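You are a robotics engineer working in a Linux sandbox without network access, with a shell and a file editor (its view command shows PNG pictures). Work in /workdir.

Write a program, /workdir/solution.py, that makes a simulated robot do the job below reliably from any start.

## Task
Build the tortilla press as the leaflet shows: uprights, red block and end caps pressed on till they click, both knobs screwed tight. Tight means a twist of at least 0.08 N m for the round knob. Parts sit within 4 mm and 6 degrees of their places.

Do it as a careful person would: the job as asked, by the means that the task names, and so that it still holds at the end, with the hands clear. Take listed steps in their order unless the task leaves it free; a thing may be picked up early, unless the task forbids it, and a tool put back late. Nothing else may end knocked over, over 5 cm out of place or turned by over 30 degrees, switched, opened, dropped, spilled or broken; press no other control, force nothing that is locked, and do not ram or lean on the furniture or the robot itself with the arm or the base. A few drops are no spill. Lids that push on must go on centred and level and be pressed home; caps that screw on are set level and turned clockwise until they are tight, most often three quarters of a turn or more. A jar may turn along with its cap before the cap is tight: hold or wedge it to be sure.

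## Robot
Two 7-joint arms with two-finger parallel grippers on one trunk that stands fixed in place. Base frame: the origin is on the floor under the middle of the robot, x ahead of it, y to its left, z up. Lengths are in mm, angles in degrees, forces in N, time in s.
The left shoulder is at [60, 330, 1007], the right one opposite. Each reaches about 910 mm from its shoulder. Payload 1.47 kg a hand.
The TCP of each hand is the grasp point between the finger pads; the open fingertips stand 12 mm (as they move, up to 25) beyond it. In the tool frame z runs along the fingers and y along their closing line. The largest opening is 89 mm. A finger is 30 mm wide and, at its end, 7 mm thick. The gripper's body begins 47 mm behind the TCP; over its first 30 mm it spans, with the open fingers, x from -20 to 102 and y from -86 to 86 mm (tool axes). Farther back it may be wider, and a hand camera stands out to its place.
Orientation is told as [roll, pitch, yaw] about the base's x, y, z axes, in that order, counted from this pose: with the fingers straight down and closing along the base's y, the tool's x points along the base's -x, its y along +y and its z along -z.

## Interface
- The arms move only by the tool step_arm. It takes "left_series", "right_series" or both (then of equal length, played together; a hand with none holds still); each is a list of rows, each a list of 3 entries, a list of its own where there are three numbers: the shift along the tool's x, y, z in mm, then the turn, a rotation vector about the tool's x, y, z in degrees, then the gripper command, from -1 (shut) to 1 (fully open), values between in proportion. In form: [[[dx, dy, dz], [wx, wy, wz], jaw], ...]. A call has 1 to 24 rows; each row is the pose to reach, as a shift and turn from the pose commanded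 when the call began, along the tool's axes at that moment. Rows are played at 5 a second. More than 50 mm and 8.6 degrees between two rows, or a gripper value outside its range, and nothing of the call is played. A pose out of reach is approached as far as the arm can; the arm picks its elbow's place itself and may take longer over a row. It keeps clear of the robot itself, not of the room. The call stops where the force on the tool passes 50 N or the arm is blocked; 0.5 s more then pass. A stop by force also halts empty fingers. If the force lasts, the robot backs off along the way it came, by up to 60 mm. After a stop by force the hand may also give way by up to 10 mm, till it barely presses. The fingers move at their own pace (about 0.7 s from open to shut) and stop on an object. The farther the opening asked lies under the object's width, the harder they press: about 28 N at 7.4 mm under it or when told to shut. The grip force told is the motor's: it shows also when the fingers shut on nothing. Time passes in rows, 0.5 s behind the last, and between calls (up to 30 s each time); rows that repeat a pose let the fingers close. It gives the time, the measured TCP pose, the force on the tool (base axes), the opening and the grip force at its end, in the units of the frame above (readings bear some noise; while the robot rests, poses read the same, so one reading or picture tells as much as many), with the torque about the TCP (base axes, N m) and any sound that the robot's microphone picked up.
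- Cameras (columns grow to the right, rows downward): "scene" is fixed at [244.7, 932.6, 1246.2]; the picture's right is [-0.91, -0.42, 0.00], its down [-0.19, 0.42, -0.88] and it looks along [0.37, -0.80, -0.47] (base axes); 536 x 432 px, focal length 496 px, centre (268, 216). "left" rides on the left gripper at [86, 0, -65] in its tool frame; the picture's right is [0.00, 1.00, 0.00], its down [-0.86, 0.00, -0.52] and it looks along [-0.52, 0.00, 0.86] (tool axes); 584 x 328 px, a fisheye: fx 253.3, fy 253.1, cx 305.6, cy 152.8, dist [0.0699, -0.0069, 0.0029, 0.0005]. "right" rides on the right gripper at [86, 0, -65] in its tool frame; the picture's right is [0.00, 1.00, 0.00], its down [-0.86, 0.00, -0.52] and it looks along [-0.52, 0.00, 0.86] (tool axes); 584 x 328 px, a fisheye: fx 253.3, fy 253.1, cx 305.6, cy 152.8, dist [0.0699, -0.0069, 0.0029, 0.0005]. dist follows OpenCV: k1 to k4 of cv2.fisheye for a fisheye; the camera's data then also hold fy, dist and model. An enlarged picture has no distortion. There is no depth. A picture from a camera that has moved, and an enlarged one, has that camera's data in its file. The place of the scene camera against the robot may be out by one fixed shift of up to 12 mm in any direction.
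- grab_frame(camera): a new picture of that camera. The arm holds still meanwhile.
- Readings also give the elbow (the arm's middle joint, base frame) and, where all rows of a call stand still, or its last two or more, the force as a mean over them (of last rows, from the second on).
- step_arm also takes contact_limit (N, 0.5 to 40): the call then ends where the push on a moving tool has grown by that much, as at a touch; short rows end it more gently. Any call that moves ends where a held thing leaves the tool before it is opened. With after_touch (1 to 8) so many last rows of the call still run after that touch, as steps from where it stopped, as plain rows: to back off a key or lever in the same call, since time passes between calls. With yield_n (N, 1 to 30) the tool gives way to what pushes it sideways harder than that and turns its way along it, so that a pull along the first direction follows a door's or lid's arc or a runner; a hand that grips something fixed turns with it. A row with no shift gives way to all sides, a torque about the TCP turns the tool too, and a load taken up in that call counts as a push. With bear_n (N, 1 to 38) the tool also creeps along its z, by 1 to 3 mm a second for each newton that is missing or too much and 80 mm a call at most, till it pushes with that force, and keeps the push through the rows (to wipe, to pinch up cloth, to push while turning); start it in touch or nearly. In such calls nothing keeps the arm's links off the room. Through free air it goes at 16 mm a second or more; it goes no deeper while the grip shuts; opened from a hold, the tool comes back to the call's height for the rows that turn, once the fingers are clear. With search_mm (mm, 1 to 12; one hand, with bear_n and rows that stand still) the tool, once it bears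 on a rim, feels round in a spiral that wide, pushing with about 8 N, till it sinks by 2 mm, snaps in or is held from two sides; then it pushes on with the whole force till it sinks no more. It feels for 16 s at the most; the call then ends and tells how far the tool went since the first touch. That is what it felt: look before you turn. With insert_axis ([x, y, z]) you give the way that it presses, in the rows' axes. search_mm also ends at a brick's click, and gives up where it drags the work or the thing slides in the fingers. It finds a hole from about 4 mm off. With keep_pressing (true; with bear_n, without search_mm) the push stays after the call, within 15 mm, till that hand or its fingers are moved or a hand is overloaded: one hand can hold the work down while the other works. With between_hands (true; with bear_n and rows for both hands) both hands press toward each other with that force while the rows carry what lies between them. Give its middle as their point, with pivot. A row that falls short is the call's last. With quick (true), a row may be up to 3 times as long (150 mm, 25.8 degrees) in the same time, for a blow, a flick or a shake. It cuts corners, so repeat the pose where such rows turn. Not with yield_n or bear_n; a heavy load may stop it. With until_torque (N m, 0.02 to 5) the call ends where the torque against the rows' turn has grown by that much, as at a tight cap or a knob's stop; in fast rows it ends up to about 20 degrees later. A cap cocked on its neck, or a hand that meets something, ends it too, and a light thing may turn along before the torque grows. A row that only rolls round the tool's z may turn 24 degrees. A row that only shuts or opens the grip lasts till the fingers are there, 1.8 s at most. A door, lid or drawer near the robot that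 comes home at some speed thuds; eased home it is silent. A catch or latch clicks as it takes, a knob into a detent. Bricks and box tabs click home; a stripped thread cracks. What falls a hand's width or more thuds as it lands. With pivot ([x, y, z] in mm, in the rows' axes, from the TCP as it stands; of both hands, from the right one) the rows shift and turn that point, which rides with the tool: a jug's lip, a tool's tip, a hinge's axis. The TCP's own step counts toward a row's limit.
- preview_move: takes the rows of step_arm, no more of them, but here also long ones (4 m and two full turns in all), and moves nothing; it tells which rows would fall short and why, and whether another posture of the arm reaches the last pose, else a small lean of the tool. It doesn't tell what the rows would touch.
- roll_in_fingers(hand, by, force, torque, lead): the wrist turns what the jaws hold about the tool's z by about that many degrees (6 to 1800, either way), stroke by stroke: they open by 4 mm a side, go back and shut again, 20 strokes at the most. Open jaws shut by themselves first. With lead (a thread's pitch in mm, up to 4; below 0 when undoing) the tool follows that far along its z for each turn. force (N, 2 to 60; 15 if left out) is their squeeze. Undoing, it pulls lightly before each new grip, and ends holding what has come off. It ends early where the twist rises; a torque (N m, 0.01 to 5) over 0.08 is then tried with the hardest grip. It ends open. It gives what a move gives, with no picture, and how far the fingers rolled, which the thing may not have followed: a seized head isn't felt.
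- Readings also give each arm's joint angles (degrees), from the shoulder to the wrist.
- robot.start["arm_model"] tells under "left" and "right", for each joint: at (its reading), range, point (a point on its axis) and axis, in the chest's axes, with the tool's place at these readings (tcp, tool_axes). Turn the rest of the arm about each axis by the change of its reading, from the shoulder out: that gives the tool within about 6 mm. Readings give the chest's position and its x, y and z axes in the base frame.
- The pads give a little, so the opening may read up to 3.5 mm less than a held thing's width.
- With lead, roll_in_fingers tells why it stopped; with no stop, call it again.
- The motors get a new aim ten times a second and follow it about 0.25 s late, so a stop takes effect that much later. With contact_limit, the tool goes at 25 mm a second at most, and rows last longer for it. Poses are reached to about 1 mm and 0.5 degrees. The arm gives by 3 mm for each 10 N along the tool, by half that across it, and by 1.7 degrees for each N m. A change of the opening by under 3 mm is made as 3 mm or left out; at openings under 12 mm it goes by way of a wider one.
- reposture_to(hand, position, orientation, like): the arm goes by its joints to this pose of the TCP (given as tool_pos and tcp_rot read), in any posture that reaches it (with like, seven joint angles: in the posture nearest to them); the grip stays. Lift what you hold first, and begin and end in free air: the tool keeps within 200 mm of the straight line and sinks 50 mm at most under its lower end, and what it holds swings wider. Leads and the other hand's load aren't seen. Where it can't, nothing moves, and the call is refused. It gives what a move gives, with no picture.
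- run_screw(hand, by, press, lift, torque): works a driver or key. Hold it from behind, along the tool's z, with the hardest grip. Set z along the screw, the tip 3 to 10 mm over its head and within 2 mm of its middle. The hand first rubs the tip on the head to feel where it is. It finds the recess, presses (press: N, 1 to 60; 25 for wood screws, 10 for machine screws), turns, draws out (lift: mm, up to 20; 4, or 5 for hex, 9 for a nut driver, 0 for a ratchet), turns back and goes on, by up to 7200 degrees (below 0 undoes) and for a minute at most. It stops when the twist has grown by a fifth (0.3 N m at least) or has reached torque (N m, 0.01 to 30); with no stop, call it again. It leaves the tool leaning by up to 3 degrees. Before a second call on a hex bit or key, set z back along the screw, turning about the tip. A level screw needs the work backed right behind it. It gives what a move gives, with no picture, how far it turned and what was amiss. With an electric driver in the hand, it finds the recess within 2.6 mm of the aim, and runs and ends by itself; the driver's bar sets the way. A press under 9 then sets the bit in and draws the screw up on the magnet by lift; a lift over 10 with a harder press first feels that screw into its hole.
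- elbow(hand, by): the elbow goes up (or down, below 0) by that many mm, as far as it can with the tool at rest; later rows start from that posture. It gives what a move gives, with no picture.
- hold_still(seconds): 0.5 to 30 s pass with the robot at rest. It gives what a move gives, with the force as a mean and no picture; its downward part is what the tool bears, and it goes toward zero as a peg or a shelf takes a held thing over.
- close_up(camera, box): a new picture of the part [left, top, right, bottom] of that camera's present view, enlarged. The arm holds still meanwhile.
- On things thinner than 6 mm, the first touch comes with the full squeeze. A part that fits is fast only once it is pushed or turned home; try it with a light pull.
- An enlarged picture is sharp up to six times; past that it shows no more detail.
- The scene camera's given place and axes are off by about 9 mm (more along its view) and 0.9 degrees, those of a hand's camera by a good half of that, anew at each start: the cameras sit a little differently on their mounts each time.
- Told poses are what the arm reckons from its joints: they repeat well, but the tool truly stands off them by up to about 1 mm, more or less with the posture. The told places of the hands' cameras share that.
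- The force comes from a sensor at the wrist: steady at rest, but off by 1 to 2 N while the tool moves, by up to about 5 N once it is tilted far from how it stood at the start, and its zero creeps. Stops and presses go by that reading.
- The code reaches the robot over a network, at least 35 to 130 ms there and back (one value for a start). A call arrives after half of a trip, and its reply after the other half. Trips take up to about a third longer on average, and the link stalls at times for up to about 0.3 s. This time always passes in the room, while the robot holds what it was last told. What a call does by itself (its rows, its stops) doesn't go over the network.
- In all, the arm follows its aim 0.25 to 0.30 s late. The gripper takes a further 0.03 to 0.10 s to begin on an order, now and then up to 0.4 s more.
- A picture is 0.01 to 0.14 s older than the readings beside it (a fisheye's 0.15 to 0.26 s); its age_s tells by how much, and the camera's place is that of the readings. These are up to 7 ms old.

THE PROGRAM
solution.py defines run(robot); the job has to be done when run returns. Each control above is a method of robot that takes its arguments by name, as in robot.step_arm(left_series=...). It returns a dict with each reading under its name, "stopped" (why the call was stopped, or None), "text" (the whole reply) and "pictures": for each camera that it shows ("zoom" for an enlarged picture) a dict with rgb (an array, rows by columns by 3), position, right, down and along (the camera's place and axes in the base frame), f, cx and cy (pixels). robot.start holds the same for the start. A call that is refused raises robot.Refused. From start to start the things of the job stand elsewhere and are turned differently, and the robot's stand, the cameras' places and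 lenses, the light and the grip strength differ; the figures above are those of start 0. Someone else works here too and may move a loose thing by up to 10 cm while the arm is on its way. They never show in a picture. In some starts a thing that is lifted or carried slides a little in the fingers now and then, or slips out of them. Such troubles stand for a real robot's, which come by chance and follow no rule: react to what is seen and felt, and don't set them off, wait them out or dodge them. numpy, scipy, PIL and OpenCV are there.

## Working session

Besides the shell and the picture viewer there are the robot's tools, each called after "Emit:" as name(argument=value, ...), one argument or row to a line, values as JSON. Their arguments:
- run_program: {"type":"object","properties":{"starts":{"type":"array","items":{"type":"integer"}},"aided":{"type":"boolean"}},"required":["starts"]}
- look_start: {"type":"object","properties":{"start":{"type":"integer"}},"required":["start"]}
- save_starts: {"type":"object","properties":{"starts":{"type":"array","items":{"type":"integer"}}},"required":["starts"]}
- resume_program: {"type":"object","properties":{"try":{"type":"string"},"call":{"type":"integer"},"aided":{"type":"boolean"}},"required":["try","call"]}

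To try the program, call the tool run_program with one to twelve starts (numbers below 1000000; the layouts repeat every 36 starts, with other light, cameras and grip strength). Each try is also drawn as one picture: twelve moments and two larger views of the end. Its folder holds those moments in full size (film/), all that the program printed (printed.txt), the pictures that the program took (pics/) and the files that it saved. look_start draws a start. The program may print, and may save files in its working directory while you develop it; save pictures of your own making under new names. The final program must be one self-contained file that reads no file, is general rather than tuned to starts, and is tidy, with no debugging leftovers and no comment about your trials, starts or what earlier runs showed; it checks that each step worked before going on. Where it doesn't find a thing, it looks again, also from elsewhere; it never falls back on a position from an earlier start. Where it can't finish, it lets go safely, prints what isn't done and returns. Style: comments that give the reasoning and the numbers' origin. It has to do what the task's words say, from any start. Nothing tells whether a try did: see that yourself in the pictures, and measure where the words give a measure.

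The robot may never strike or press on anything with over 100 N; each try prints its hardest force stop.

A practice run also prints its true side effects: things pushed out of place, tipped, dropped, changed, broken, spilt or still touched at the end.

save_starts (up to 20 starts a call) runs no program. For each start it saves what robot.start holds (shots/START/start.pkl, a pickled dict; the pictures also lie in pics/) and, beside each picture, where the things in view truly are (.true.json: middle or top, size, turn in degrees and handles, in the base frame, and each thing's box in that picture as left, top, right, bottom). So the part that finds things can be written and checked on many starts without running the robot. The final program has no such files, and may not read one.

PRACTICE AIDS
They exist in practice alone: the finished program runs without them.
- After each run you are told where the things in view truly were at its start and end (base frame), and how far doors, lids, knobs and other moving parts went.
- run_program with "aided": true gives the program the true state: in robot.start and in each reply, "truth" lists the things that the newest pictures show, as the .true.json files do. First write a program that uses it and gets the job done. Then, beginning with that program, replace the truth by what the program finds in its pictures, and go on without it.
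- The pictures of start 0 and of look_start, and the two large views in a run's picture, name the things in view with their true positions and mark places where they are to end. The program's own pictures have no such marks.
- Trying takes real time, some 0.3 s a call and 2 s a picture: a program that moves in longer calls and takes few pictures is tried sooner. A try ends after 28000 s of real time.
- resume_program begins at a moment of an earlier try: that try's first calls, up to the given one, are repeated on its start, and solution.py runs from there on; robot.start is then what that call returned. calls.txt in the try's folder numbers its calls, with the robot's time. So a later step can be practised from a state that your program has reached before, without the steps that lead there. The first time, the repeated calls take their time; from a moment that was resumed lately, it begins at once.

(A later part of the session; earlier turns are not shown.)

```bash
cd /workdir && cat src/h_find.py src/j_base.py
```

```text
# ----------------------------------------------------------------------------
# Finding things
# ----------------------------------------------------------------------------
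CELL = 2.5          # mm; a template is forgiven about one cell
DIRECTIONS = 12     # of edges
SURE, LIKELY = 0.7, 0.5     # from near by, right poses are judged 0.75 to 0.95, wrong ones mostly under 0.65


class Chart:
    """What some pictures show of an area, as maps from above: edges by direction, and colours.
    There is a layer of maps for each height; on the right one all pictures agree."""

    def __init__(self, views, low, high, level):
        self.views, self.low, self.level, self.layers = views, vec(*low[:2]), level, {}
        self.size = tuple(np.ceil((vec(*high[:2]) - self.low) / CELL).astype(int))
        self.stacks = [self.flatten(view) for view in views]

    def flatten(self, view):
        """A picture's maps on the chart's own level; the last map tells where the picture shows anything."""
        fine = (2 * self.size[0], 2 * self.size[1])
        corners = np.float32([(0, 0), (100, 0), (100, 100), (0, 100)]) + np.float32(fine) / 2
        places = np.c_[self.low + (corners - 0.5) * CELL / 2, np.full(4, self.level)]
        q = apply(inv(view.camera), places)
        H = cv2.getPerspectiveTransform(corners, np.float32(q[:, :2] / q[:, 2:] * view.focal + view.centre))

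        def warp(image):
            return cv2.warpPerspective(image, H, fine, flags=cv2.INTER_LINEAR | cv2.WARP_INVERSE_MAP)

        shown = np.zeros(view.rgb.shape[:2], np.float32)
        shown[2:-2, 2:-2] = 1
        for corners in apply(view.tool, view.hands[0][0].corners).reshape(-1, 8, 3)[:-1]:
            cv2.fillConvexPoly(shown, cv2.convexHull(np.int32(view.project(corners))), 0)
        shown = cv2.erode(warp(shown), np.ones((7, 7), np.uint8))
        image = cv2.GaussianBlur(warp(view.blurred(1)), (0, 0), 0.7)
        slopes = [cv2.Sobel(image, -1, *order) / (8 * image + 160) for order in ((1, 0), (0, 1))]
        maps = []
        for a in np.radians(np.arange(DIRECTIONS) * 180 / DIRECTIONS):
            across = contrast(np.cos(a) * slopes[1] - np.sin(a) * slopes[0])
            along = contrast(np.cos(a) * slopes[0] + np.sin(a) * slopes[1])
            edge = np.maximum(across - 2 * along, 0)
            maps.append(cv2.GaussianBlur(cv2.dilate(edge ** 2 / (edge ** 2 + 0.035 ** 2), np.ones((3, 3), np.uint8)), (0, 0), 1))
        for k, name in enumerate(COLOURS):
            colour = warp(np.float32(view.colours[..., k]) / 255)
            maps.append(cv2.dilate(colour, np.ones((3, 3), np.uint8)) if name in ("steel", "hole") else colour)
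        return np.dstack([cv2.resize(m * shown, self.size, interpolation=cv2.INTER_AREA) for m in maps + [1]])

    def layer(self, z):
        """Seen from one eye, each other level is the chart's own, scaled about the point under the eye."""
        z = 4 * round(z / 4)
        if z not in self.layers:
            total = 0
            for view, stack in zip(self.views, self.stacks):
                eye = view.camera[:3, 3]
                scale = (eye[2] - self.level) / max(eye[2] - z, 30)
                M = np.c_[scale * np.eye(2), (1 - scale) * ((eye[:2] - self.low) / CELL - 0.5)]
                total = total + cv2.warpAffine(stack, M, self.size, flags=cv2.INTER_LINEAR | cv2.WARP_INVERSE_MAP)
            # What no picture shows counts as a little evidence, so that a half hidden thing is still tried.
            maps = (total[..., :-1] + 0.03) / (total[..., -1:] + 0.1)
            self.layers[z] = np.ascontiguousarray(255 * maps.transpose(2, 0, 1), np.uint8)
        return self.layers[z]

    def match(self, shape, T):
        """For each cell, how well the shape, posed as T but shifted there, agrees with the maps."""
        eye = apply(inv(T), vec(0, 0, 1e5))
        points, along, weight = shape.edges(eye)[:3]
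        along = along @ T[:3, :3].T
        channels = np.round(np.degrees(np.arctan2(along[:, 1], along[:, 0])) * DIRECTIONS / 180).astype(int) % DIRECTIONS
        every = len(points) // 70 + 1
        marks = [(points[::every], channels[::every], 0.6 * weight[::every] / weight[::every].sum())]
        spots = shape.seen_spots(eye)
        marks += [(spots[:, :3], DIRECTIONS + spots[:, 3].astype(int), 0.4 * spots[:, 4] / spots[:, 4].sum())]
        total = np.zeros(self.size[::-1], np.uint16)
        width, height = self.size
        for points, channels, weights in marks:
            points = apply(T, points)
            for (i, j), z, channel, w in zip(np.round(points[:, :2] / CELL).astype(int), points[:, 2], channels, weights):
                if abs(i) < width and abs(j) < height:
                    part = self.layer(z)[channel, max(j, 0):height + min(j, 0), max(i, 0):width + min(i, 0)]
                    total[max(-j, 0):height - max(j, 0), max(-i, 0):width - max(i, 0)] += part * np.uint16(round(200 * w))
        return total / np.float32(200 * 255)

    def guesses(self, shape, up, floors, count, yaws=(0, 360)):
        """The best few poses of a shape with a given side up, on any of the floors."""
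        span = 360 / len(shape.twins) if abs(up[2]) > 0.99 else 360
        step = min(15, np.degrees(1.8 * CELL / shape.radius))
        poses = [resting(shape, up, yaw, vec(0, 0, floor)) for floor in floors
                 for yaw in np.arange(yaws[0], min(yaws[1], yaws[0] + span), step)]
        best, which = np.zeros(self.size[::-1], np.float32), np.zeros(self.size[::-1], int)
        for k, T in enumerate(poses):
            score = self.match(shape, T)
            which[score > best] = k
            best = np.maximum(best, score)
        found = []
        for _ in range(count):
            j, i = np.unravel_index(best.argmax(), best.shape)
            found.append((best[j, i], shifted(poses[which[j, i]], np.r_[self.low + CELL * vec(i + 0.5, j + 0.5), 0])))
            cv2.circle(best, (int(i), int(j)), int(np.clip(0.5 * shape.radius, 10, 30) / CELL), 0, -1)
        return found


def colour_share(shape, T, views, screens):
    """How well the pictures show the shape's colours on it, and its own colour nowhere just outside it; 0 to 1."""
    on, off = [], []
    for view in views:
        eye = apply(inv(T), view.camera[:3, 3])

        def seen(points, colours, weights):
            shown = view.shows(apply(T, points), 2, screens)
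            u, v = np.round(view.project(apply(T, points[shown]))).astype(int).T
            return np.c_[view.colours[v, u, colours[shown].astype(int)] / 255, weights[shown]]

        spots = shape.seen_spots(eye)
        on.append(seen(spots[:, :3], spots[:, 3], spots[:, 4]))
        points, along = shape.edges(eye)[:2]
        across = 3 * unit(np.cross(along, eye - points))
        beside = np.r_[points + across, points - across]
        beside = beside[~shape.hides(2 * beside - eye, eye, 2)]
        off.append(seen(beside, np.full(len(beside), COLOURS.index(shape.colour)), np.ones(len(beside))))
    on, off = (rows[:, 0] @ rows[:, 1] / max(rows[:, 1].sum(), 1) for rows in map(np.concatenate, (on, off)))
    return on - off * (shape.colour in ("brown", "red", "black", "yellow"))


def judge(bench, thing, T, views, spread=(5, 5, 4, 8, 8, 6), spans=(6, 3, 1.5)):
    """Fits the thing from the guess T. Returns how good the result is, up to 1, and the pose."""
    shape, screens = thing.shape, bench.screens([thing], apply(T, thing.shape.middle))
    edges, T = fit(alone(shape), T, views, spread, spans, screens)
    quality = 0.7 * edges + 0.3 * colour_share(shape, T, views, screens)
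    if shape.holds and not engaged(shape, inv(bench.press) @ T):
        # It can neither float nor lie inside something else. The boards' frames are hollow, so they may be entered.
        outline = apply(T, np.r_[shape.corners, shape.samples[::2, :3], shape.core])
        sunk = -bench.room(outline, [thing] + bench.every(*FLAT_THINGS)).min()
        quality -= 0.06 * (max(sunk - 2.5, 0) + max(bench.room(outline, [thing]).min() - 4, 0))
        # A part that no picture shows whole is easily made up of other things' edges.
        quality -= 0.3 * (1 - np.any([view.shows(outline) for view in views], 0).mean())
    return quality, T


def engaged(shape, T, seats=None):
    """Whether a part at T in the press frame is at one of its seats, or well on its way into it."""
    low, high = (-shape.corners[:, 2].max() + 3, 3) if shape in (LONG_PIN, SHORT_PIN) else (-3, ENTRY[shape] - 2)
    return any(np.linalg.norm(local[:2, 3]) < 4 + 0.05 * shape.radius and low < local[2, 3] < high and angle(local[:3, 2], Z) < 10
               and min(gap(local, twin)[1] for twin in shape.twins) < (50 if shape in (LONG_PIN, SHORT_PIN, CAP) else 15)
               for local in (inv(seat) @ T for seat in seats or SEATS[shape]))


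def variants(shape, T):
    """Poses that look much like T from above: propped up on an edge or a frame, or slid along its length."""
    middle = apply(T, shape.middle)
    long = T[:3, np.argmax(np.ptp(shape.corners, axis=0))]
    long = unit(long * (1, 1, 0)) if abs(long[2]) < 0.7 else T[:3, 0]
    turns = [turn(long, roll) for roll in (-28, -14, 14, 28)] + [turn(np.cross(Z, long), pitch) for pitch in (-8, 8)]
    if shape.radius > 100:
        turns = [turn(long, roll) for roll in (-18, -6, 6, 18)] + [turn(np.cross(Z, long), pitch) for pitch in (-4, 4)]
    return [pose(middle, R) @ pose(-middle) @ T for R in turns] + [shifted(T, by * long) for by in (-10, 10)]


def settle(bench, thing, T, views):
    """Judges a guess and its variants, and returns the best."""
    middle = apply(T, thing.shape.middle)
    views = sorted((view for view in views if view.shows(apply(T, thing.shape.samples[:, :3])).mean() > 0.15),
                   key=lambda view: np.linalg.norm(view.camera[:3, 3] - middle) / view.focal ** 0.3)[:4]
    if not views:
        return 0.0, T
    best = judge(bench, thing, T, views)
    if thing.shape.holds and best[0] > 0.35:
        for _ in range(2):
            middle = apply(best[1], thing.shape.middle)
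            flipped = pose(middle, turn(Z, 180)) @ pose(-middle) @ best[1]
            tries = [flipped] + variants(thing.shape, best[1])
            better = best_of(judge(bench, thing, guess, views) for guess in tries)
            if better[0] < best[0] + 0.01:
                break
            best = better
    return best


def candidates(bench, chart, thing, count, floors, yaws=(0, 360)):
    """Judged poses for a thing in the chart, the best first; enough of them to hold count things."""
    shape = thing.shape
    guesses = [guess for up in [*shape.rests, *shape.perches] for guess in chart.guesses(shape, up, floors, count + 2, yaws)]
    guesses.sort(key=lambda guess: -guess[0])
    results = [settle(bench, thing, T, chart.views) for score, T in guesses[:4 * count + 4] if score > 0.65 * guesses[0][0]]
    log("search", shape.name, [(round(float(g[0]), 2), round(float(r[0]), 2)) for g, r in zip(guesses, results)])  # DEBUG
    return sorted(results, key=lambda result: -result[0])


def search(bench, chart, shape, count, floors):
    """Adds up to count things of a shape that the chart shows to the bench."""
    found = []
    for quality, T in candidates(bench, chart, Thing(shape, None), count, floors):
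        apart = all(shape.distance(apply(inv(other.T) @ T, shape.core)).min() > 1 for other in found)
        phantom = any(kind is shape and np.linalg.norm(apply(T, shape.middle) - place) < 15 for kind, place in bench.phantoms)
        if quality > LIKELY and len(found) < count and apart and not phantom:
            found.append(Thing(shape, T))
            found[-1].quality = quality  # DEBUG
    bench.things += found


def find_furniture(bench, chart):
    """Adds the leaflet and the two boards to the bench. All three face the robot."""
    def options(shape):
        results = candidates(bench, chart, Thing(shape, None), 1, [bench.table], (-30, 30))
        return [(quality, [Thing(shape, T)]) for quality, T in results if quality > 0.35] + [(0, [])]

    # The boards differ only in their fittings, so they are told apart as a pair.
    pairs = [(q + r, a + b) for (q, a), (r, b) in itertools.product(options(PLATE_BOARD), options(LEVER_BOARD))
             if not (a and b and gap(a[0].T, b[0].T)[0] < 230)]
    bench.things += best_of(pairs)[1] + options(LEAFLET)[0][1]


def find_clutter(bench, chart):
    """Marks the gloves and cloths that lie about, by their strong colours."""
    maps = chart.layer(bench.table + 40)
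    gaudy = cv2.blur(np.maximum(*(maps[DIRECTIONS + COLOURS.index(name)] for name in ("gaudy", "red"))), (12, 12))
    spots = np.array([(*(chart.low + CELL * 12 * vec(i, j)), bench.table) for j, i in np.argwhere(gaudy[::12, ::12] > 110)]).reshape(-1, 3)
    bench.things += [Thing(CLUTTER, pose(spot)) for spot in spots[bench.room(spots + 10 * Z, table=False) > 35]]


def base_in(view):
    """The judged pose of the base in a picture. Its white disc, 136 mm across, tells how far below it lies."""
    r, _, b = view.blurred(1).transpose(2, 0, 1) + 1
    eye, best = view.camera[:3, 3], (0.0, None)
    tried = []
    for limit in np.arange(0.1, 0.45, 0.04):    # the camera's cast is not known yet
        mask = cv2.morphologyEx(np.uint8(((r - b) / r < limit) & (r > 70)), cv2.MORPH_OPEN, np.ones((5, 5), np.uint8))
        for outline in cv2.findContours(mask, cv2.RETR_LIST, cv2.CHAIN_APPROX_NONE)[0]:
            rays = np.c_[(outline[:, 0] - view.centre) / view.focal, np.ones(len(outline))] @ view.camera[:3, :3].T
            if len(outline) < 120 or rays[:, 2].max() > -0.2:
                continue
            rim = rays[:, :2] / -rays[:, 2:]    # on a level 1 mm under the camera
            centre, radius = cv2.minEnclosingCircle(np.float32(rim))
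            middle = eye + 68 / radius * vec(*centre, -1)
            round_share = (np.linalg.norm(rim - centre, axis=1) > 0.93 * radius).mean()
            if round_share > 0.5 and 150 < 68 / radius < 700 and all(np.linalg.norm(middle - other) > 15 for other in tried):
                tried.append(middle)
                poses = [pose(middle, turn(Z, yaw)) for yaw in range(0, 180, 4)]
                T = best_of(fit(alone(BASE), T, [view], (3, 3, 8, 0.1, 0.1, 3), (7, 3)) for T in poses)[1]
                ends = [T, T @ pose(rotation=turn(Z, 180))]
                best = best_of([best] + [fit(alone(BASE), T, [view], (3, 3, 8, 1, 1, 2), (5, 2.5)) for T in ends])
    return best


# ----------------------------------------------------------------------------
# Setting the base straight
# ----------------------------------------------------------------------------
# Turned so, the cheeks are on the side of the left board and the posts on that of the right one,
# where they lie, and pins and caps go in just as they lie on their board, along the robot's x.
WORK_HEADING = -90
BASE_RIM = np.array([(x, y, -BASE_HEIGHT + 6) for x in np.linspace(-140, 140, 15) for y in np.linspace(-85, 85, 9)
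                     if abs(x) == 140 or abs(y) == 85])


def base_room(bench, poses):
    points = apply_each(np.array(poses), BASE_RIM)
    return bench.room(points, bench.every(BASE), table=False).min(1)


def work_place(bench):
    """Where the base is best built on: as near as the boards show the table to reach, but no nearer than
    560 mm, where a leaning hand would crowd the trunk; between the shoulders; and clear of everything."""
    nearest = min(board.T[0, 3] for board in bench.every(PLATE_BOARD, LEVER_BOARD)) - 80
    spots = np.array([(nearest + x, y, bench.press[2, 3]) for x in range(0, 130, 10) for y in range(-160, 161, 10)])
    poses = [pose(spot, turn(Z, WORK_HEADING)) for spot in spots]
    leaflets = [np.maximum(leaflet.T[0, 3] - spots[:, 0], 0) for leaflet in bench.every(LEAFLET)]
    cost = np.abs(spots[:, 0] - 560) / 40 + np.abs(spots[:, 1] + 20) / 60 + np.maximum(45 - base_room(bench, poses), 0) / 6
    cost += sum(np.maximum(190 - distance, 0) / 20 for distance in leaflets)
    return poses[np.argmin(cost)]


def base_path(bench, goal):
    """Poses that slide the base to the goal. It turns where it has most room: here, there, or on a spot between."""
    start = bench.press
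    yaw, by = heading(start[:3, 0]), wrap(heading(goal[:3, 0]) - heading(start[:3, 0]))
    middle, options = (start[:3, 3] + goal[:3, 3]) / 2, []
    vias = [middle + (x, y, 0) for x in range(-30, 61, 30) for y in range(-90, 91, 30)] + [middle, start[:3, 3], goal[:3, 3]]
    for via, turning, (first, second) in itertools.product(vias, (by, by - 360 * np.sign(by)), ((0, 1), (0.5, 0.5))):
        stops = [(start[:3, 3], 0), (via, first), (via, second), (goal[:3, 3], 1)]
        poses = []
        for (a, s), (b, t) in itertools.pairwise(stops):
            count = int(np.ceil(max(np.linalg.norm(b - a) / 10, abs(turning) * (t - s) / 4)))
            poses += [pose(a + k * (b - a), turn(Z, yaw + turning * (s + k * (t - s)))) for k in np.arange(1, count + 1) / max(count, 1)]
        # Dragged by one end it strays by up to 15 mm.
        options.append((len(poses) + 0.3 * np.maximum(25 - base_room(bench, poses), 0).sum(), poses))
    return min(options, key=lambda option: option[0])[1]


def slide_base(hands):
    """Drags the base by the web between two mortises, stroke by stroke, looking after each."""
    bench = hands.bench
    goal = work_place(bench)
    log("work place", pp(goal))  # DEBUG
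    for _ in range(9):
        distance, turning = gap(bench.press, goal)
        if distance < 20 and turning < 7:
            return
        path = np.array([bench.press] + base_path(bench, goal))
        options = []
        for arm, (x, y), twist in itertools.product(hands.arms, ((-HINGE_X, CHEEK_Y), (HINGE_X, POST_Y)), (0, 180)):
            grip = pose((x, 0, 7), hand_rotation(twist))
            costs = arm_cost(arm, path @ grip)
            costs[1:][np.abs(np.diff(arm.posture(path @ grip)[1])) > 90] = np.inf
            costs[bench.hand_room(arm, path @ grip, 2 * y - 14, bench.every(BASE)) < 5] = np.inf
            count = min(np.isfinite(np.cumsum(costs)).sum(), 32)
            if count > 1:
                options.append((costs[:count].mean() - count, arm, grip, 2 * y - 18.8, count))
        if not options:
            raise Trouble("no hand can take hold of the base")
        _, arm, grip, web, count = min(options, key=lambda option: option[0])
        # The fingers are 13 mm thick in an 18.8 mm mortise: 2.5 mm off the web they have play both ways.
        arm.asked_opening = web + 5
        hands.go(arm, shifted(bench.press @ grip, 45 * Z))
        if not hands.fit_press([arm.look(apply(bench.press, grip[:3, 3] * (1, 0, 0)), 80)]):
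            hands.find_press()
            continue
        arm.move(shifted(bench.press @ grip, 24 * Z), 12)
        if arm.move(bench.press @ grip, 3, contact_limit=8):
            arm.shift(45 * Z)
            continue
        arm.grip(0)
        stopped = arm.follow(list(path[1:count] @ grip))
        log("drag", arm.side, count, len(path), stopped, arm.opening, arm.force)  # DEBUG
        arm.grip(web + 5)
        # The gripped end went with the hand, but the base lags by some degrees about it.
        end = pose(np.r_[arm.pose[:2, 3], bench.press[2, 3]], turn(Z, heading((arm.pose @ inv(grip))[:3, 0])))
        guesses = [end @ pose(rotation=turn(Z, lag)) @ pose(grip[:3, 3] * (-1, 0, 0)) for lag in range(-15, 16, 3)]
        bench.press = guesses[5]
        arm.shift(45 * Z, 8)
        view = hands.look_from(arm, bench.press[:3, 3], 190, 330)
        screens = bench.screens(bench.every(BASE), end[:3, 3])
        score, bench.press = best_of(fit(alone(BASE), T, [view], (8, 8, 1, 0.2, 0.2, 4), (10, 5, 2), screens) for T in guesses)
        log("base at", pp(bench.press), score)  # DEBUG
        if score < 0.5:
            hands.find_press()
        overlay("base", [view], [(BASE, bench.press)])  # DEBUG
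    raise Trouble("the base could not be set straight")
```

```bash
cd /workdir && sed -n 1,260p src/i_hands.py
```

```text
# ----------------------------------------------------------------------------
# Looking about
# ----------------------------------------------------------------------------
class Eyes:
    """Looks for things with the hands' cameras, and keeps the bench up to date."""

    def __init__(self, link, bench):
        self.link, self.bench, self.arms = link, bench, link.arms
        self.centre = None      # where the base was found; the kit is laid out round it
        # Of the present step: from where it has been watched, how often it has failed, and the clicks before it.
        self.watched, self.failures, self.clicks = [], 0, 0

    @property
    def free(self):
        return [arm for arm in self.arms if not arm.held and not arm.busy]

    def go(self, arm, T, then=None):
        """Travels to T, with the other hand out of the way unless it is at work."""
        other = arm.other
        near = min(np.linalg.norm((other.pose - P)[:2, 3]) for P in (T, arm.pose, (T + arm.pose) / 2))
        if near < 420 and not other.busy:
            park(self.bench, other)
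        travel(self.bench, arm, T, then)

    def viewpoint(self, arm, point, distance, bearing=None, slant=25):
        """A tool pose from which the camera sees a point from that far, slant degrees off the vertical,
        and if it can, from the given bearing. Returns its cost too."""
        options = []
        for twist, tilt in itertools.product(range(0, 360, 15), (-30, -15, 0, 15, 30)):
            # The camera sees from 5 to 42 degrees off the fingers' line, with the picture's middle at 31.
            R, slope = turn(Z, twist) @ turn(Y, -tilt) @ DOWN, np.clip(slant, tilt + 5, tilt + 42)
            eye = point + distance * turn(Z, twist) @ turn(Y, -slope) @ Z
            cost = abs(slope - slant) / 8 + ((slope - tilt - 25) / 20) ** 2 + gap(pose(rotation=R), arm.pose)[1] / 180
            if bearing is not None:
                cost += (wrap(twist + 180 - bearing) / 30) ** 2
            options.append((cost, pose(eye - R @ CAMERA_MOUNT[:3, 3], R)))
        tools = np.array([T for _, T in options])
        costs = vec(*(cost for cost, _ in options)) + arm_cost(arm, tools)
        costs[self.bench.hand_room(arm, tools, FULL_OPENING) < 15] = np.inf
        return costs.min(), tools[costs.argmin()]

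    def look_from(self, arm, point, radius, distance, bearing=None, slant=25):
        cost, T = self.viewpoint(arm, point, distance, bearing, slant)
        if not np.isfinite(cost):
            raise Trouble(f"the {arm.side} camera cannot get a view")
        arm.asked_opening = FULL_OPENING
        self.go(arm, T)
        return arm.look(point, radius)

    def look_at(self, point, radius, distance, bearing=None, slant=25):
        """The same, with the free hand that is better placed."""
        arm = min(self.free, key=lambda arm: self.viewpoint(arm, point, distance, bearing, slant)[0] + gap(arm.pose, pose(point))[0] / 250)
        return self.look_from(arm, point, radius, distance, bearing, slant)

    def find_base(self):
        """Looks from where the hands stand, and if need be from other places at that height."""
        for shift in ((0, 0), (60, -120), (-40, 240), (100, -120)):
            results = []
            for arm in self.arms:
                if any(shift):
                    arm.move(arm.within_reach(shifted(arm.pose, (shift[0], arm.sign * shift[1], 0))))
                results.append(base_in(arm.look(apply(arm.pose @ CAMERA_MOUNT, 300 * Z), 270)))
            quality, T = best_of(results)
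            if quality > 0.55:
                base = Thing(BASE, pose(T[:3, 3], turn(Z, heading(T[:3, 0]))))
                base.seat, self.centre, self.bench.table = np.eye(4), T[:3, 3], T[2, 3] - BASE_HEIGHT
                self.bench.things.append(base)
                return
        raise Trouble("the base is nowhere to be seen")

    def calibrate(self, arm):
        """Finds how the camera truly sits on the hand, from views of the base with the hand turned and tilted."""
        bench, middle = self.bench, self.bench.press[:3, 3]
        toward = heading(arm.shoulder - middle)
        views = [self.look_from(arm, middle, 175, distance, toward + arm.sign * bearing, slant)
                 for distance, bearing, slant in ((320, 50, 20), (270, 70, 60), (300, 140, 25), (320, 215, 0))]
        results = []
        for half_turn in (0, 180):      # its ends differ only in the spacing of the mortises
            base = Body(alone(BASE), bench.press @ pose(rotation=turn(Z, half_turn)), (20, 20, 10, 0.1, 0.1, 5))
            copies = [copy.copy(view) for view in views]
            error, = fit_all([base], copies, (20, 10, 5, 2.5, 1.5), [copies], (5, 5, 12, 1, 1, 1))
            results.append((base.score, base.T, arm.mount_error @ error))
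        score, T, arm.mount_error = best_of(results)
        log("calibrate", arm.side, pp(T), [round(r[0], 2) for r in results], np.round(difference(arm.mount_error, np.eye(4)), 2).tolist())  # DEBUG
        if score < 0.5:
            raise Trouble(f"the {arm.side} camera's pictures of the base do not agree")
        bench.press, bench.table = T, T[2, 3] - BASE_HEIGHT
        white = np.median([sample(view.blurred(3), view.project(T[None, None, :3, 3]))[0, 0] for view in views], 0)
        arm.white = white / white.mean()

    def scan(self, spots, slant=0):
        """A chart from pictures of these spots on the table, 480 mm wide each."""
        spots = np.array([(x, y, self.bench.table + 10) for x, y in spots])
        views = [self.look_at(spot, 240, 340, 0 if slant == 0 else 180, slant) for spot in spots]
        return Chart(views, spots.min(0) - 240, spots.max(0) + (330, 240, 0), self.bench.table + 20)

    def survey(self):
        """Finds the kit and what else stands about. The parts lie up to 530 mm to either side of the base."""
        ring = ((-70, 220), (-70, 440), (130, 440), (130, 220))
        chart = self.scan([self.centre[:2] + (x, side * y) for side in (1, -1) for x, y in ring])
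        find_furniture(self.bench, chart)
        for shape, count in KIT.items():
            search(self.bench, chart, shape, count, self.bench.table + vec(0, 5, 10))
        find_clutter(self.bench, chart)
        overlay("survey a", chart.views[:4], [(t.shape, t.T) for t in self.bench.things])  # DEBUG
        overlay("survey b", chart.views[4:], [(t.shape, t.T) for t in self.bench.things])  # DEBUG

    def floors(self, near):
        """The heights that a part may lie on there: table, board, half on each, base and plate."""
        on_press = np.linalg.norm(near[:2] - self.bench.press[:2, 3]) < 300
        return self.bench.table + vec(0, 5, 10, BASE_HEIGHT, BASE_HEIGHT + 14)[:5 if on_press else 3]

    def inspect(self, thing):
        """Looks at a thing from near by, from as many sides as it takes to be sure how it lies."""
        shape, views, quality = thing.shape, [], 0
        middle = np.r_[thing.middle[:2], min(thing.middle[2], self.bench.table + 60)]
        reach = shape.radius + 30
        for bearing in (215, 140, 285, 70, 0):
            views.append(self.look_at(middle, reach, 130 + 0.9 * shape.radius, bearing, 38))
            if len(views) < 2:
                continue
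            chart = Chart(views, middle - reach, middle + reach, middle[2])
            results = [settle(self.bench, thing, thing.T, views)] + candidates(self.bench, chart, thing, 1, self.floors(middle))
            quality, T = best_of(results)
            # Only its hole tells one end of an upright or a cap from the other.
            spots = np.concatenate([shape.seen_spots(apply(inv(T), view.camera[:3, 3])) for view in views])
            told = shape not in (CHEEK, POST, CAP) or COLOURS.index("hole") in spots[:, 3]
            if (quality > SURE and told) or (quality < LIKELY and len(views) > 2):
                break
        log("inspect", shape.name, len(views), quality, pp(T), gap(T, thing.T))  # DEBUG
        overlay("inspect " + shape.name, views, [(shape, T)], 0.5)  # DEBUG
        if quality > LIKELY + 0.05:
            thing.T, thing.sure = T, True

    def hunt(self, shape, near):
        """Searches for a missing part round a place, then all over the table from other places than before."""
        areas = [[near[:2] + (x, y) for x, y in ((-40, 70), (60, -70))]] if near is not None else []
        areas += [[self.centre[:2] + (x, y) for y in ys for x in (-110, 110)] for ys in ((-110, 110), (330, 560), (-330, -560))]
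        count = len(self.bench.every(shape))
        for slant, spots in itertools.product((0, 25), areas):
            search(self.bench, self.scan(spots, slant), shape, KIT[shape] - count, self.floors(np.mean(spots, 0)))
            if len(self.bench.every(shape)) > count:
                return
        self.bench.phantoms.clear()
        raise Trouble(f"a {shape.name} is nowhere to be seen")

    def make_sure(self, shape):
        """Sees to it that all loose parts of a shape are known, and how they lie."""
        bench = self.bench
        for _ in range(8):
            doubtful = [thing for thing in bench.loose(shape) if not thing.sure]
            if doubtful:
                self.inspect(doubtful[0])
                if not doubtful[0].sure:
                    bench.things.remove(doubtful[0])
                    bench.phantoms.append((shape, doubtful[0].middle))
                    self.hunt(shape, doubtful[0].middle)
            elif len(bench.every(shape)) < KIT[shape]:
                self.hunt(shape, None)
            else:
                return
        raise Trouble(f"a {shape.name} cannot be made out")

    def group(self, things, spread):
        """Mounted things as one body, in the press frame."""
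        level = pose(self.bench.press[:3, 3], turn(Z, heading(self.bench.press[:3, 0])))
        return Body([(thing.shape, thing.seat) for thing in things], level, spread, self.bench.screens(things, level[:3, 3]))

    def fit_press(self, views):
        """Measures where the press stands, as this camera sees it from here. Tells whether it was seen."""
        frame = self.group(self.bench.frame, (3, 3, 1.5, 0.2, 0.2, 1.5))
        fit_all([frame], views, (6, 3, 1.5))
        log("  press", difference(frame.T, self.bench.press), frame.score)  # DEBUG
        if frame.score > 0.4:
            self.bench.press = frame.T
        return frame.score > 0.4

    def find_press(self):
        """Searches for the press round its last place, in case it has been moved."""
        bench = self.bench
        yaw, members = heading(bench.press[:3, 0]), [(thing.shape, thing.seat) for thing in bench.mounted]
        for slant, aside in ((0, 60), (25, 130)):
            chart = self.scan([bench.press[:2, 3] + (0, y) for y in (aside, -aside)], slant)
            guesses = [bench.press] + [T for _, T in chart.guesses(BASE, Z, [bench.table], 6, (yaw - 60, yaw + 60))]
            score, T = best_of(fit(members, T, chart.views, (8, 8, 1, 0.2, 0.2, 5), (10, 5, 2)) for T in guesses)
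            log("find press", score, difference(T, bench.press))  # DEBUG
            if score > 0.45:
                bench.press = T
                return
        raise Trouble("the base is nowhere to be seen")


# ----------------------------------------------------------------------------
# Picking up, putting down and pressing
# ----------------------------------------------------------------------------
class Hands(Eyes):
    def grasp(self, plan):
        arm, thing = plan.arm, plan.thing
        back = pose((0, 0, -APPROACH))
        size = thing.shape.radius + 20
        # Two looks on the way in, a good 30 degrees apart, fix its place to some tenths of a mm.
        ready = thing.T @ plan.tool @ back
        arm.asked_opening = FULL_OPENING
        aside = [arm.within_reach(shifted(ready @ pose((x, 0, -20)), 65 * Z)) for x in (-60, -30, 0)]
        self.go(arm, aside[np.argmax(np.minimum(self.bench.hand_room(arm, np.array(aside), FULL_OPENING), 20))], thing.T @ plan.tool)
        views = [arm.look(thing.middle, size)]
        arm.asked_opening = plan.opening
        travel(self.bench, arm, ready)
        views.append(arm.look(thing.middle, size))
        quality, T = judge(self.bench, thing, thing.T, views, (3, 3, 2, 3, 3, 3), (5, 2.5, 1.5))
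        # Highlights on rounded edges feign a tilt of some degrees, so lying flat is given the benefit of the doubt.
        up = max(thing.shape.rests, key=lambda up: T[2, :3] @ up)
        if angle(T[:3, :3] @ up, Z) < 9:
            level = pose(np.r_[T[:2, 3], thing.T[2, 3]], aligning(T[:3, :3] @ up, Z) @ T[:3, :3])
            flat = judge(self.bench, thing, level, views, (2, 2, 0.3, 0.1, 0.1, 2), (4, 2.5, 1.5))
            log("  flat", flat[0], quality, difference(T, flat[1]))  # DEBUG
            quality, T = flat if flat[0] > quality - 0.04 else (quality, T)
        log("  pick fit", quality, difference(T, thing.T))  # DEBUG
        overlay("pick " + thing.shape.name, views, [(thing.shape, T)], 0.6)  # DEBUG
        if quality < LIKELY or gap(T, thing.T)[0] > 6:
            raise Trouble(f"the {thing.shape.name} is not where it was")
        thing.T = T
        tool = T @ plan.tool
        arm.follow(line_poses(arm.pose, tool @ pose((0, 0, -14)), 12))
        if arm.move(tool, 3, contact_limit=7):
            log("  touched at", difference(arm.pose, tool), arm.force)  # DEBUG
            if gap(arm.pose, tool)[0] > 4:
                arm.move(tool @ back)
                raise Trouble(f"the fingers met something on the way to the {thing.shape.name}")
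            arm.shift(1.5 * Z)
        there = arm.pose
        arm.grip(0)
        log("  grip", arm.opening, plan.width, difference(there, tool))  # DEBUG
        if not -4.5 < arm.opening - plan.width < 2:
            arm.grip(plan.opening)
            arm.move(tool @ back)
            raise Trouble(f"the fingers did not close on the {thing.shape.name}")
        # The pads centre and square the part; along them it stays where it lay.
        miss = (inv(tool) @ there)[:3, 3] * (1, 0, 1)
        arm.held, arm.in_hand, arm.width = thing, shifted(plan.in_hand, -miss), arm.opening

    def let_go(self, arm):
        thing, arm.held = arm.held, None
        thing.sure = False
        arm.grip(arm.width + RELEASE_PLAY + 1.5)
        arm.move(arm.pose @ pose((0, 0, -APPROACH)), 12)
        return thing

    def best_twin(self, arm, goal):
        """Of the poses in which the held part looks the same at its goal, the one that suits the hand."""
        twins = np.array(arm.held.shape.twins)
        slack = Goal(goal.T, goal.way_in, goal.lean_limit + 15)
        costs = slack.costs(self.bench, arm, arm.held, (twins @ inv(arm.in_hand))[None], [arm.width])[0]
        tools = goal.T @ twins @ inv(arm.in_hand)
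        turning = [gap(T, arm.pose)[1] / 200 for T in tools]
        return twins[np.argmin(np.minimum(costs, 50 + np.minimum(arm_cost(arm, tools), 50)) + turning)]

    def put_down(self, arm, goal):
```

```bash
cd /workdir && sed -n 261,509p src/i_hands.py
```

```text
        T = goal.T @ self.best_twin(arm, goal)
        tool = T @ inv(arm.in_hand)
        self.go(arm, shifted(tool, 25 * Z), tool)
        if not arm.move(shifted(tool, 4 * Z), 2, contact_limit=3):
            arm.move(shifted(tool, -4 * Z), 0.7, contact_limit=2.5)
        log("  put down", difference(arm.pose, tool), arm.force)  # DEBUG
        self.let_go(arm).T = T

    def lay_aside(self, arm):
        """Puts the held part down on a free spot, whichever way up suits the hand."""
        tools = (np.array(arm.held.shape.twins) @ inv(arm.in_hand))[None]
        places = [Goal(place.T, lean_limit=LEAN_LIMIT + 10) for place in stopovers(self.bench, arm.held)]
        self.put_down(arm, min(places, key=lambda place: place.costs(self.bench, arm, arm.held, tools, [arm.width]).min()))

    def take(self, shape, goal):
        """Gets a part of this shape into a hand, so that it can go to the goal. Returns the arm."""
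        shun = []
        for _ in range(8):
            self.make_sure(shape)
            plan = plan_move(self.bench, self.arms, self.bench.loose(shape), goal, shun)
            if plan is None:
                raise Trouble(f"no hand can take the {shape.name}")
            log("plan", shape.name, plan.arm.side, plan.cost, pp(plan.thing.T @ plan.tool), plan.opening, plan.goal is goal or pp(plan.goal.T))  # DEBUG
            try:
                self.grasp(plan)
                plan.arm.follow([shifted(plan.arm.pose, up * Z) for up in (6, 12, 24, 45)])
                if plan.goal is goal:
                    return plan.arm
                self.put_down(plan.arm, plan.goal)
            except Trouble as trouble:
                log("TROUBLE", trouble)  # DEBUG
                if plan.arm.held:
                    raise
                shun.append(plan.thing.T @ plan.tool)
            plan.thing.sure = False
        raise Trouble(f"the {shape.name} cannot be taken as needed")

    def held_body(self, arm, slide=(0, 0, 0)):
        """The held part as a body. It can slide along the pads and turn on them: x, z and the angle."""
        pads = pose((0, 0, tip_reach(arm.width) - 8))
        T = arm.pose @ pads @ pose((slide[0], 0, slide[1]), turn(Y, slide[2]))
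        return Body([(arm.held.shape, inv(pads) @ arm.in_hand)], T, (2, 0.5, 2, 0.6, 3, 0.6),
                    self.bench.screens([arm.held], T[:3, 3]), T[:3, :3])

    def watch(self, arm, hosts, seat, tool, spot, radius):
        """Takes the other hand to where its camera best adds to what this hand's own will see of the held part
        and the hosts, with the tool at a pose. Sides that have been tried for this seat count less."""
        bodies = [self.held_body(arm), self.group(hosts, (1, 1, 1, 1, 1, 1))]
        bodies[0].T = tool @ inv(arm.pose) @ bodies[0].T
        bodies[1].screens = self.bench.screens(hosts + [arm.held], spot) + [(arm.held.shape, tool @ arm.in_hand)]

        def knowledge(eye, whole):
            hand = (hand_shape(arm.width, whole), tool)
            return np.linalg.inv(sum(body.doubt(eye, hand, spot, radius) for body in bodies))

        own, options = np.eye(6) / 9 + knowledge(apply(tool, CAMERA_MOUNT[:3, 3]), False), []
        distance = 200 + radius
        for bearing, slant in itertools.product(range(0, 360, 20), (50, 68)):
            cost, T = self.viewpoint(arm.other, spot, distance, bearing, slant)
            if cost < 12:
                doubt = np.diag(np.linalg.inv(own + knowledge(apply(T, CAMERA_MOUNT[:3, 3]), True)))
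                error = np.sqrt(doubt[:3].sum() + 0.15 * doubt[3:].sum())
                tried = sum(np.linalg.norm(T[:3, 3] - place) < 110 for place in self.watched)
                options.append((-error - 0.03 * cost - 0.3 * tried, T, error, cost, bearing, slant))
        for option in sorted(options, key=lambda option: -option[0])[:8:2]:
            log("  watch", option[2:], np.sqrt(np.diag(np.linalg.inv(own))))  # DEBUG
            try:
                arm.other.asked_opening = FULL_OPENING
                self.watched.append(option[1][:3, 3])
                return self.go(arm.other, option[1])
            except Trouble as trouble:
                log("TROUBLE", trouble)  # DEBUG
        raise Trouble(f"the {arm.other.side} camera cannot get a view")

    def compare(self, arm, hosts, spot, radius, gripped):
        """Measures the held part and the hosts together, in pictures from both hands that show both, so that the
        errors of cameras and arms cancel. gripped: how the part sat at first. Returns the hosts' press frame."""
        bench, shape = self.bench, arm.held.shape
        aside, own = arm.other.look(spot, radius), arm.look(spot, radius)
        arm.in_hand = gripped
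        tries = [self.held_body(arm, slide) for slide in itertools.product((0, -7, 7), (0, 7), (0, -12, 12))]
        for body in tries:
            fit_all([body], [aside], (6, 3, 1.5))
        slid, part = max(tries, key=lambda body: body.score), self.held_body(arm)
        log("  slid", tries[0].score, slid.score, difference(slid.T, part.T))  # DEBUG
        part.T = tries[0].T
        if slid.score > tries[0].score + 0.08:
            part.T = part.start = slid.T
        host = self.group(hosts, (1.2, 1.2, 1.2, 0.2, 0.2, 0.4) if hosts == bench.frame else (2, 2, 1.2, 0.5, 0.5, 2))
        moves = fit_all([part, host], [aside, own], (5, 2.5, 1.2), [[aside]], (1, 1, 1, 0.2, 0.2, 0.2))
        in_hand = inv(arm.pose) @ part.T @ part.members[0][1]
        log("  compare", difference(in_hand, gripped), part.score, "host", difference(host.T, host.start), host.score, "cam", difference(moves[0], np.eye(4)))  # DEBUG
        overlay("compare " + shape.name, [aside, own], [(s, body.T @ p) for body in (part, host) for s, p in body.members])  # DEBUG
        if host.score < 0.35:
            raise Trouble("the press is not where it was")
        if part.score < 0.35:
            raise Trouble(f"the {shape.name} does not sit in the fingers as it should")
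        arm.in_hand, arm.held.T = in_hand, arm.pose @ in_hand
        return host.T

    def line_up(self, arm, hosts, seat, way, lean_limit, tip, radius):
        """Brings the held part to the start of its way in. Returns the tool's pose for the part at its seat."""
        frame, gripped = self.bench.press, arm.in_hand
        seat = seat @ self.best_twin(arm, Goal(frame @ seat, frame[:3, :3] @ way, lean_limit))
        spot = apply(frame, apply(seat, tip) - way + 4 * unit(way))

        def tool(back=0):
            return frame @ shifted(seat, -back * way) @ inv(arm.in_hand)

        # It is first checked from 45 mm higher, where neither a slide nor a moved press does harm.
        self.go(arm, arm.within_reach(shifted(tool(1), 45 * Z)), tool())
        arm.busy = True
        self.watch(arm, hosts, seat, tool(1), spot, radius)
        frame = self.compare(arm, hosts, spot + 25 * Z, radius + 25, gripped)
        for _ in range(3):
            before = tool()
            travel(self.bench, arm, tool(1), tool())
            frame = self.compare(arm, hosts, spot, radius, gripped)
            if max(gap(tool(), before)) < 2:
                break
        park(self.bench, arm.other)
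        arm.busy = False
        return tool()

    def advance(self, arm, tool, way, stops, limit):
        """Goes toward a tool pose along a unit vector, halting so many mm short of it, till the push has grown by
        limit. The arm is off by about 0.5 mm anew after each move, so only half of each error is put right.
        Returns how many mm are left."""
        idle = arm.force
        for short in stops:
            error = difference(arm.pose, tool)
            error[:3] -= (error[:3] @ way) * way
            # While the tool moves, the sensor is off by up to 2 N.
            stopped = arm.move(nudged(shifted(tool, -short * way), error / 2), 1.2, contact_limit=max(limit, 3))
            log("   advance", short, inv(pose(rotation=self.bench.press[:3, :3]))[:3, :3] @ difference(arm.pose, tool)[:3], difference(arm.pose, tool)[3:], arm.force - idle, bool(stopped))  # DEBUG
            if stopped or (idle - arm.force) @ way > limit:
                break
            if np.linalg.norm(np.cross(arm.pose[:3, 3] - tool[:3, 3], way)) > 3:
                raise Trouble(f"the {arm.side} arm cannot keep to its line")
        return (tool[:3, 3] - arm.pose[:3, 3]) @ way

    def feel_in(self, arm, tool, way):
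        """Lets the held part feel round for the hole on whose rim it has landed."""
        reply = arm.stay(3, bear_n=9, search_mm=3, insert_axis=(arm.pose[:3, :3].T @ way).tolist())
        log("   feel in", reply["stopped"], difference(arm.pose, tool), arm.force)  # DEBUG
        arm.check_hold()
        return (tool[:3, 3] - arm.pose[:3, 3]) @ way

    @contextlib.contextmanager
    def way_out(self, arm):
        """If what is done in here goes wrong, the hand goes back the way it came."""
        start = arm.pose
        try:
            yield
        except Trouble:
            arm.move(start, 4, contact_limit=25)
            raise

    def press_down(self, top, clicks):
        """Presses with shut fingertips on a point of the press, given in its frame, till there is a click more."""
        bench = self.bench
        tools = np.array([bench.press @ pose(top + tip_reach(0) * Z, hand_rotation(twist)) for twist in (0, 180)])
        costs = [np.minimum(arm_cost(arm, tools), 99) + [max(gap(T, arm.pose)) / 100 for T in tools] for arm in self.arms]
        a, k = np.unravel_index(np.argmin(costs), (2, 2))
        arm, tool = self.arms[a], tools[k]
        arm.asked_opening = 0
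        self.go(arm, shifted(tool, 30 * Z), tool)
        with self.way_out(arm):
            if self.advance(arm, tool, -Z, (14, -4), 4) < 20:
                for force in (14, 26, 38):      # push fits take up to about 35 N
                    if self.link.clicks == clicks:
                        arm.stay(5, bear_n=force)
                        log("   bear", force, difference(arm.pose, tool), arm.force, self.link.clicks - clicks)  # DEBUG
        arm.shift(35 * Z)

    def pusher(self, arm, point, way):
        """Takes a hand with shut fingertips near a point, to push it along a level way. Returns the pose at the touch."""
        bench, tools, back = self.bench, [], pose((0, 0, -110))
        for twist, bearing, tilt in itertools.product(range(0, 360, 30), range(-75, 76, 15), (15, 25, 35, 45, 55)):
            R = hand_rotation(twist, tilt * np.cross(turn(Z, bearing) @ way, Z))
            ahead = R.T @ way
            # The tips are 30 x 14 mm. A corner of them touches, or the whole of an edge that lies square to the way.
            touch = np.r_[(15, 7) * np.tanh(6 * ahead[:2]), tip_reach(0)]
            depth = np.abs(ahead[:2]) @ (15, 7) - ahead[:2] @ touch[:2]
            tools.append(pose(point - R @ touch - depth * way, R))
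        tools = np.array(tools)
        near = pose(-14 * way) @ tools
        apart = np.minimum(*(bench.hand_room(arm, stack, 0, bench.things) for stack in (tools, near @ back)))
        costs = arm_cost(arm, tools) + arm_cost(arm, near @ back) / 2 + 0.3 / np.maximum(tools[:, :3, 2] @ way, 0.01)
        costs += np.where((bench.hand_room(arm, near, 0) > 8) & (apart > 5), 50 / np.maximum(apart, 1), np.inf)
        arm.asked_opening = 0
        for k in np.argsort(costs)[:30:5]:
            log("  pusher", costs[k], pp(tools[k]), apart[k])  # DEBUG
            with contextlib.suppress(Trouble):
                if np.isfinite(costs[k]):
                    # It comes along its fingers: straight above, the other arm's wrist may be in the way.
                    self.go(arm, near[k] @ back, tools[k])
                    travel(bench, arm, near[k])
                    return tools[k]
        raise Trouble(f"the {arm.side} hand cannot get there to push")

    def squeeze(self, arm, way, idle):
        """Pushes along a way in small steps till there is a click, while the other hand holds against it.
        idle: the forces that both hands read when free."""
        hands, ways, clicks = (arm, arm.other), (way, -way), self.link.clicks

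        def pushes():
            return vec(*((free - hand.force) @ along for hand, along, free in zip(hands, ways, idle)))

        def step(lengths):
            self.link.call("step_arm", **{hand.side + "_series": hand.rows([shifted(hand.pose, length * along)] * 2)
                                          for hand, along, length in zip(hands, ways, lengths)})
            log("   squeeze", np.array(lengths), pushes(), arm.pose[:3, 3], arm.other.pose[:3, 3], self.link.clicks - clicks)  # DEBUG

        for _ in range(24):
            push, hold = pushes()
            if self.link.clicks > clicks or push > 40:      # push fits take up to about 35 N
                break
            # An arm gives by about 0.4 mm for each N. Holding with 2 N more keeps the pin's head on its upright.
            step((1.5, np.clip(0.4 * (push + 2 - hold) + 1.5 * (push > 3), -2, 3)))
        for _ in range(4):      # both have to ease off together, or the one would shove the press
            if pushes().max() > 3.5:
                step(-0.35 * np.maximum(pushes() - 1, 0))

    def measure(self, things, spot, radius, bearings):
        """Looks at the press from the given sides of it, and measures how it stands and how the things lie on it."""
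        bench = self.bench
        for lost in (False, True):
            if lost:
                self.find_press()
            views = [self.look_at(apply(bench.press, spot), radius, 120 + radius, heading(bench.press[:3, 0]) + bearing, 30)
                     for bearing in bearings]
            if self.fit_press(views):
                break
        bodies = [self.group(bench.frame, (1, 1, 1, 0.2, 0.2, 0.4))]
        for thing in things:    # each may have swung about its hinge
            hinge = pose(apply(thing.seat, HINGES[thing.shape]))
            tries = [Body([(thing.shape, inv(hinge) @ thing.seat)], bench.press @ hinge @ pose(rotation=turn(Z, yaw)),
                          (2, 1.5, 0.7, 0.4, 0.5, 1.5), bench.screens([thing], thing.middle)) for yaw in (0, -2, 2)]
            fit_all(tries, views, (5, 2.5, 1.5))
            bodies.append(max(tries, key=lambda body: body.score))
        fit_all(bodies, views, (2.5, 1.2), [[view] for view in views], (1, 1, 1, 0.2, 0.2, 0.2))
        overlay("measure", views, [(s, body.T @ p) for body in bodies for s, p in body.members])  # DEBUG
        for thing, body in zip(things, bodies[1:]):
            log("  measure", thing.shape.name, body.score, pp(inv(SEATS[thing.shape][0]) @ inv(bodies[0].T) @ body.T @ body.members[0][1]), bodies[0].score)  # DEBUG
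            if body.score < 0.35:
                raise Trouble(f"the {thing.shape.name} is not where it was put")
            thing.seat = inv(bodies[0].T) @ body.T @ body.members[0][1]
        bench.press = bodies[0].T
```

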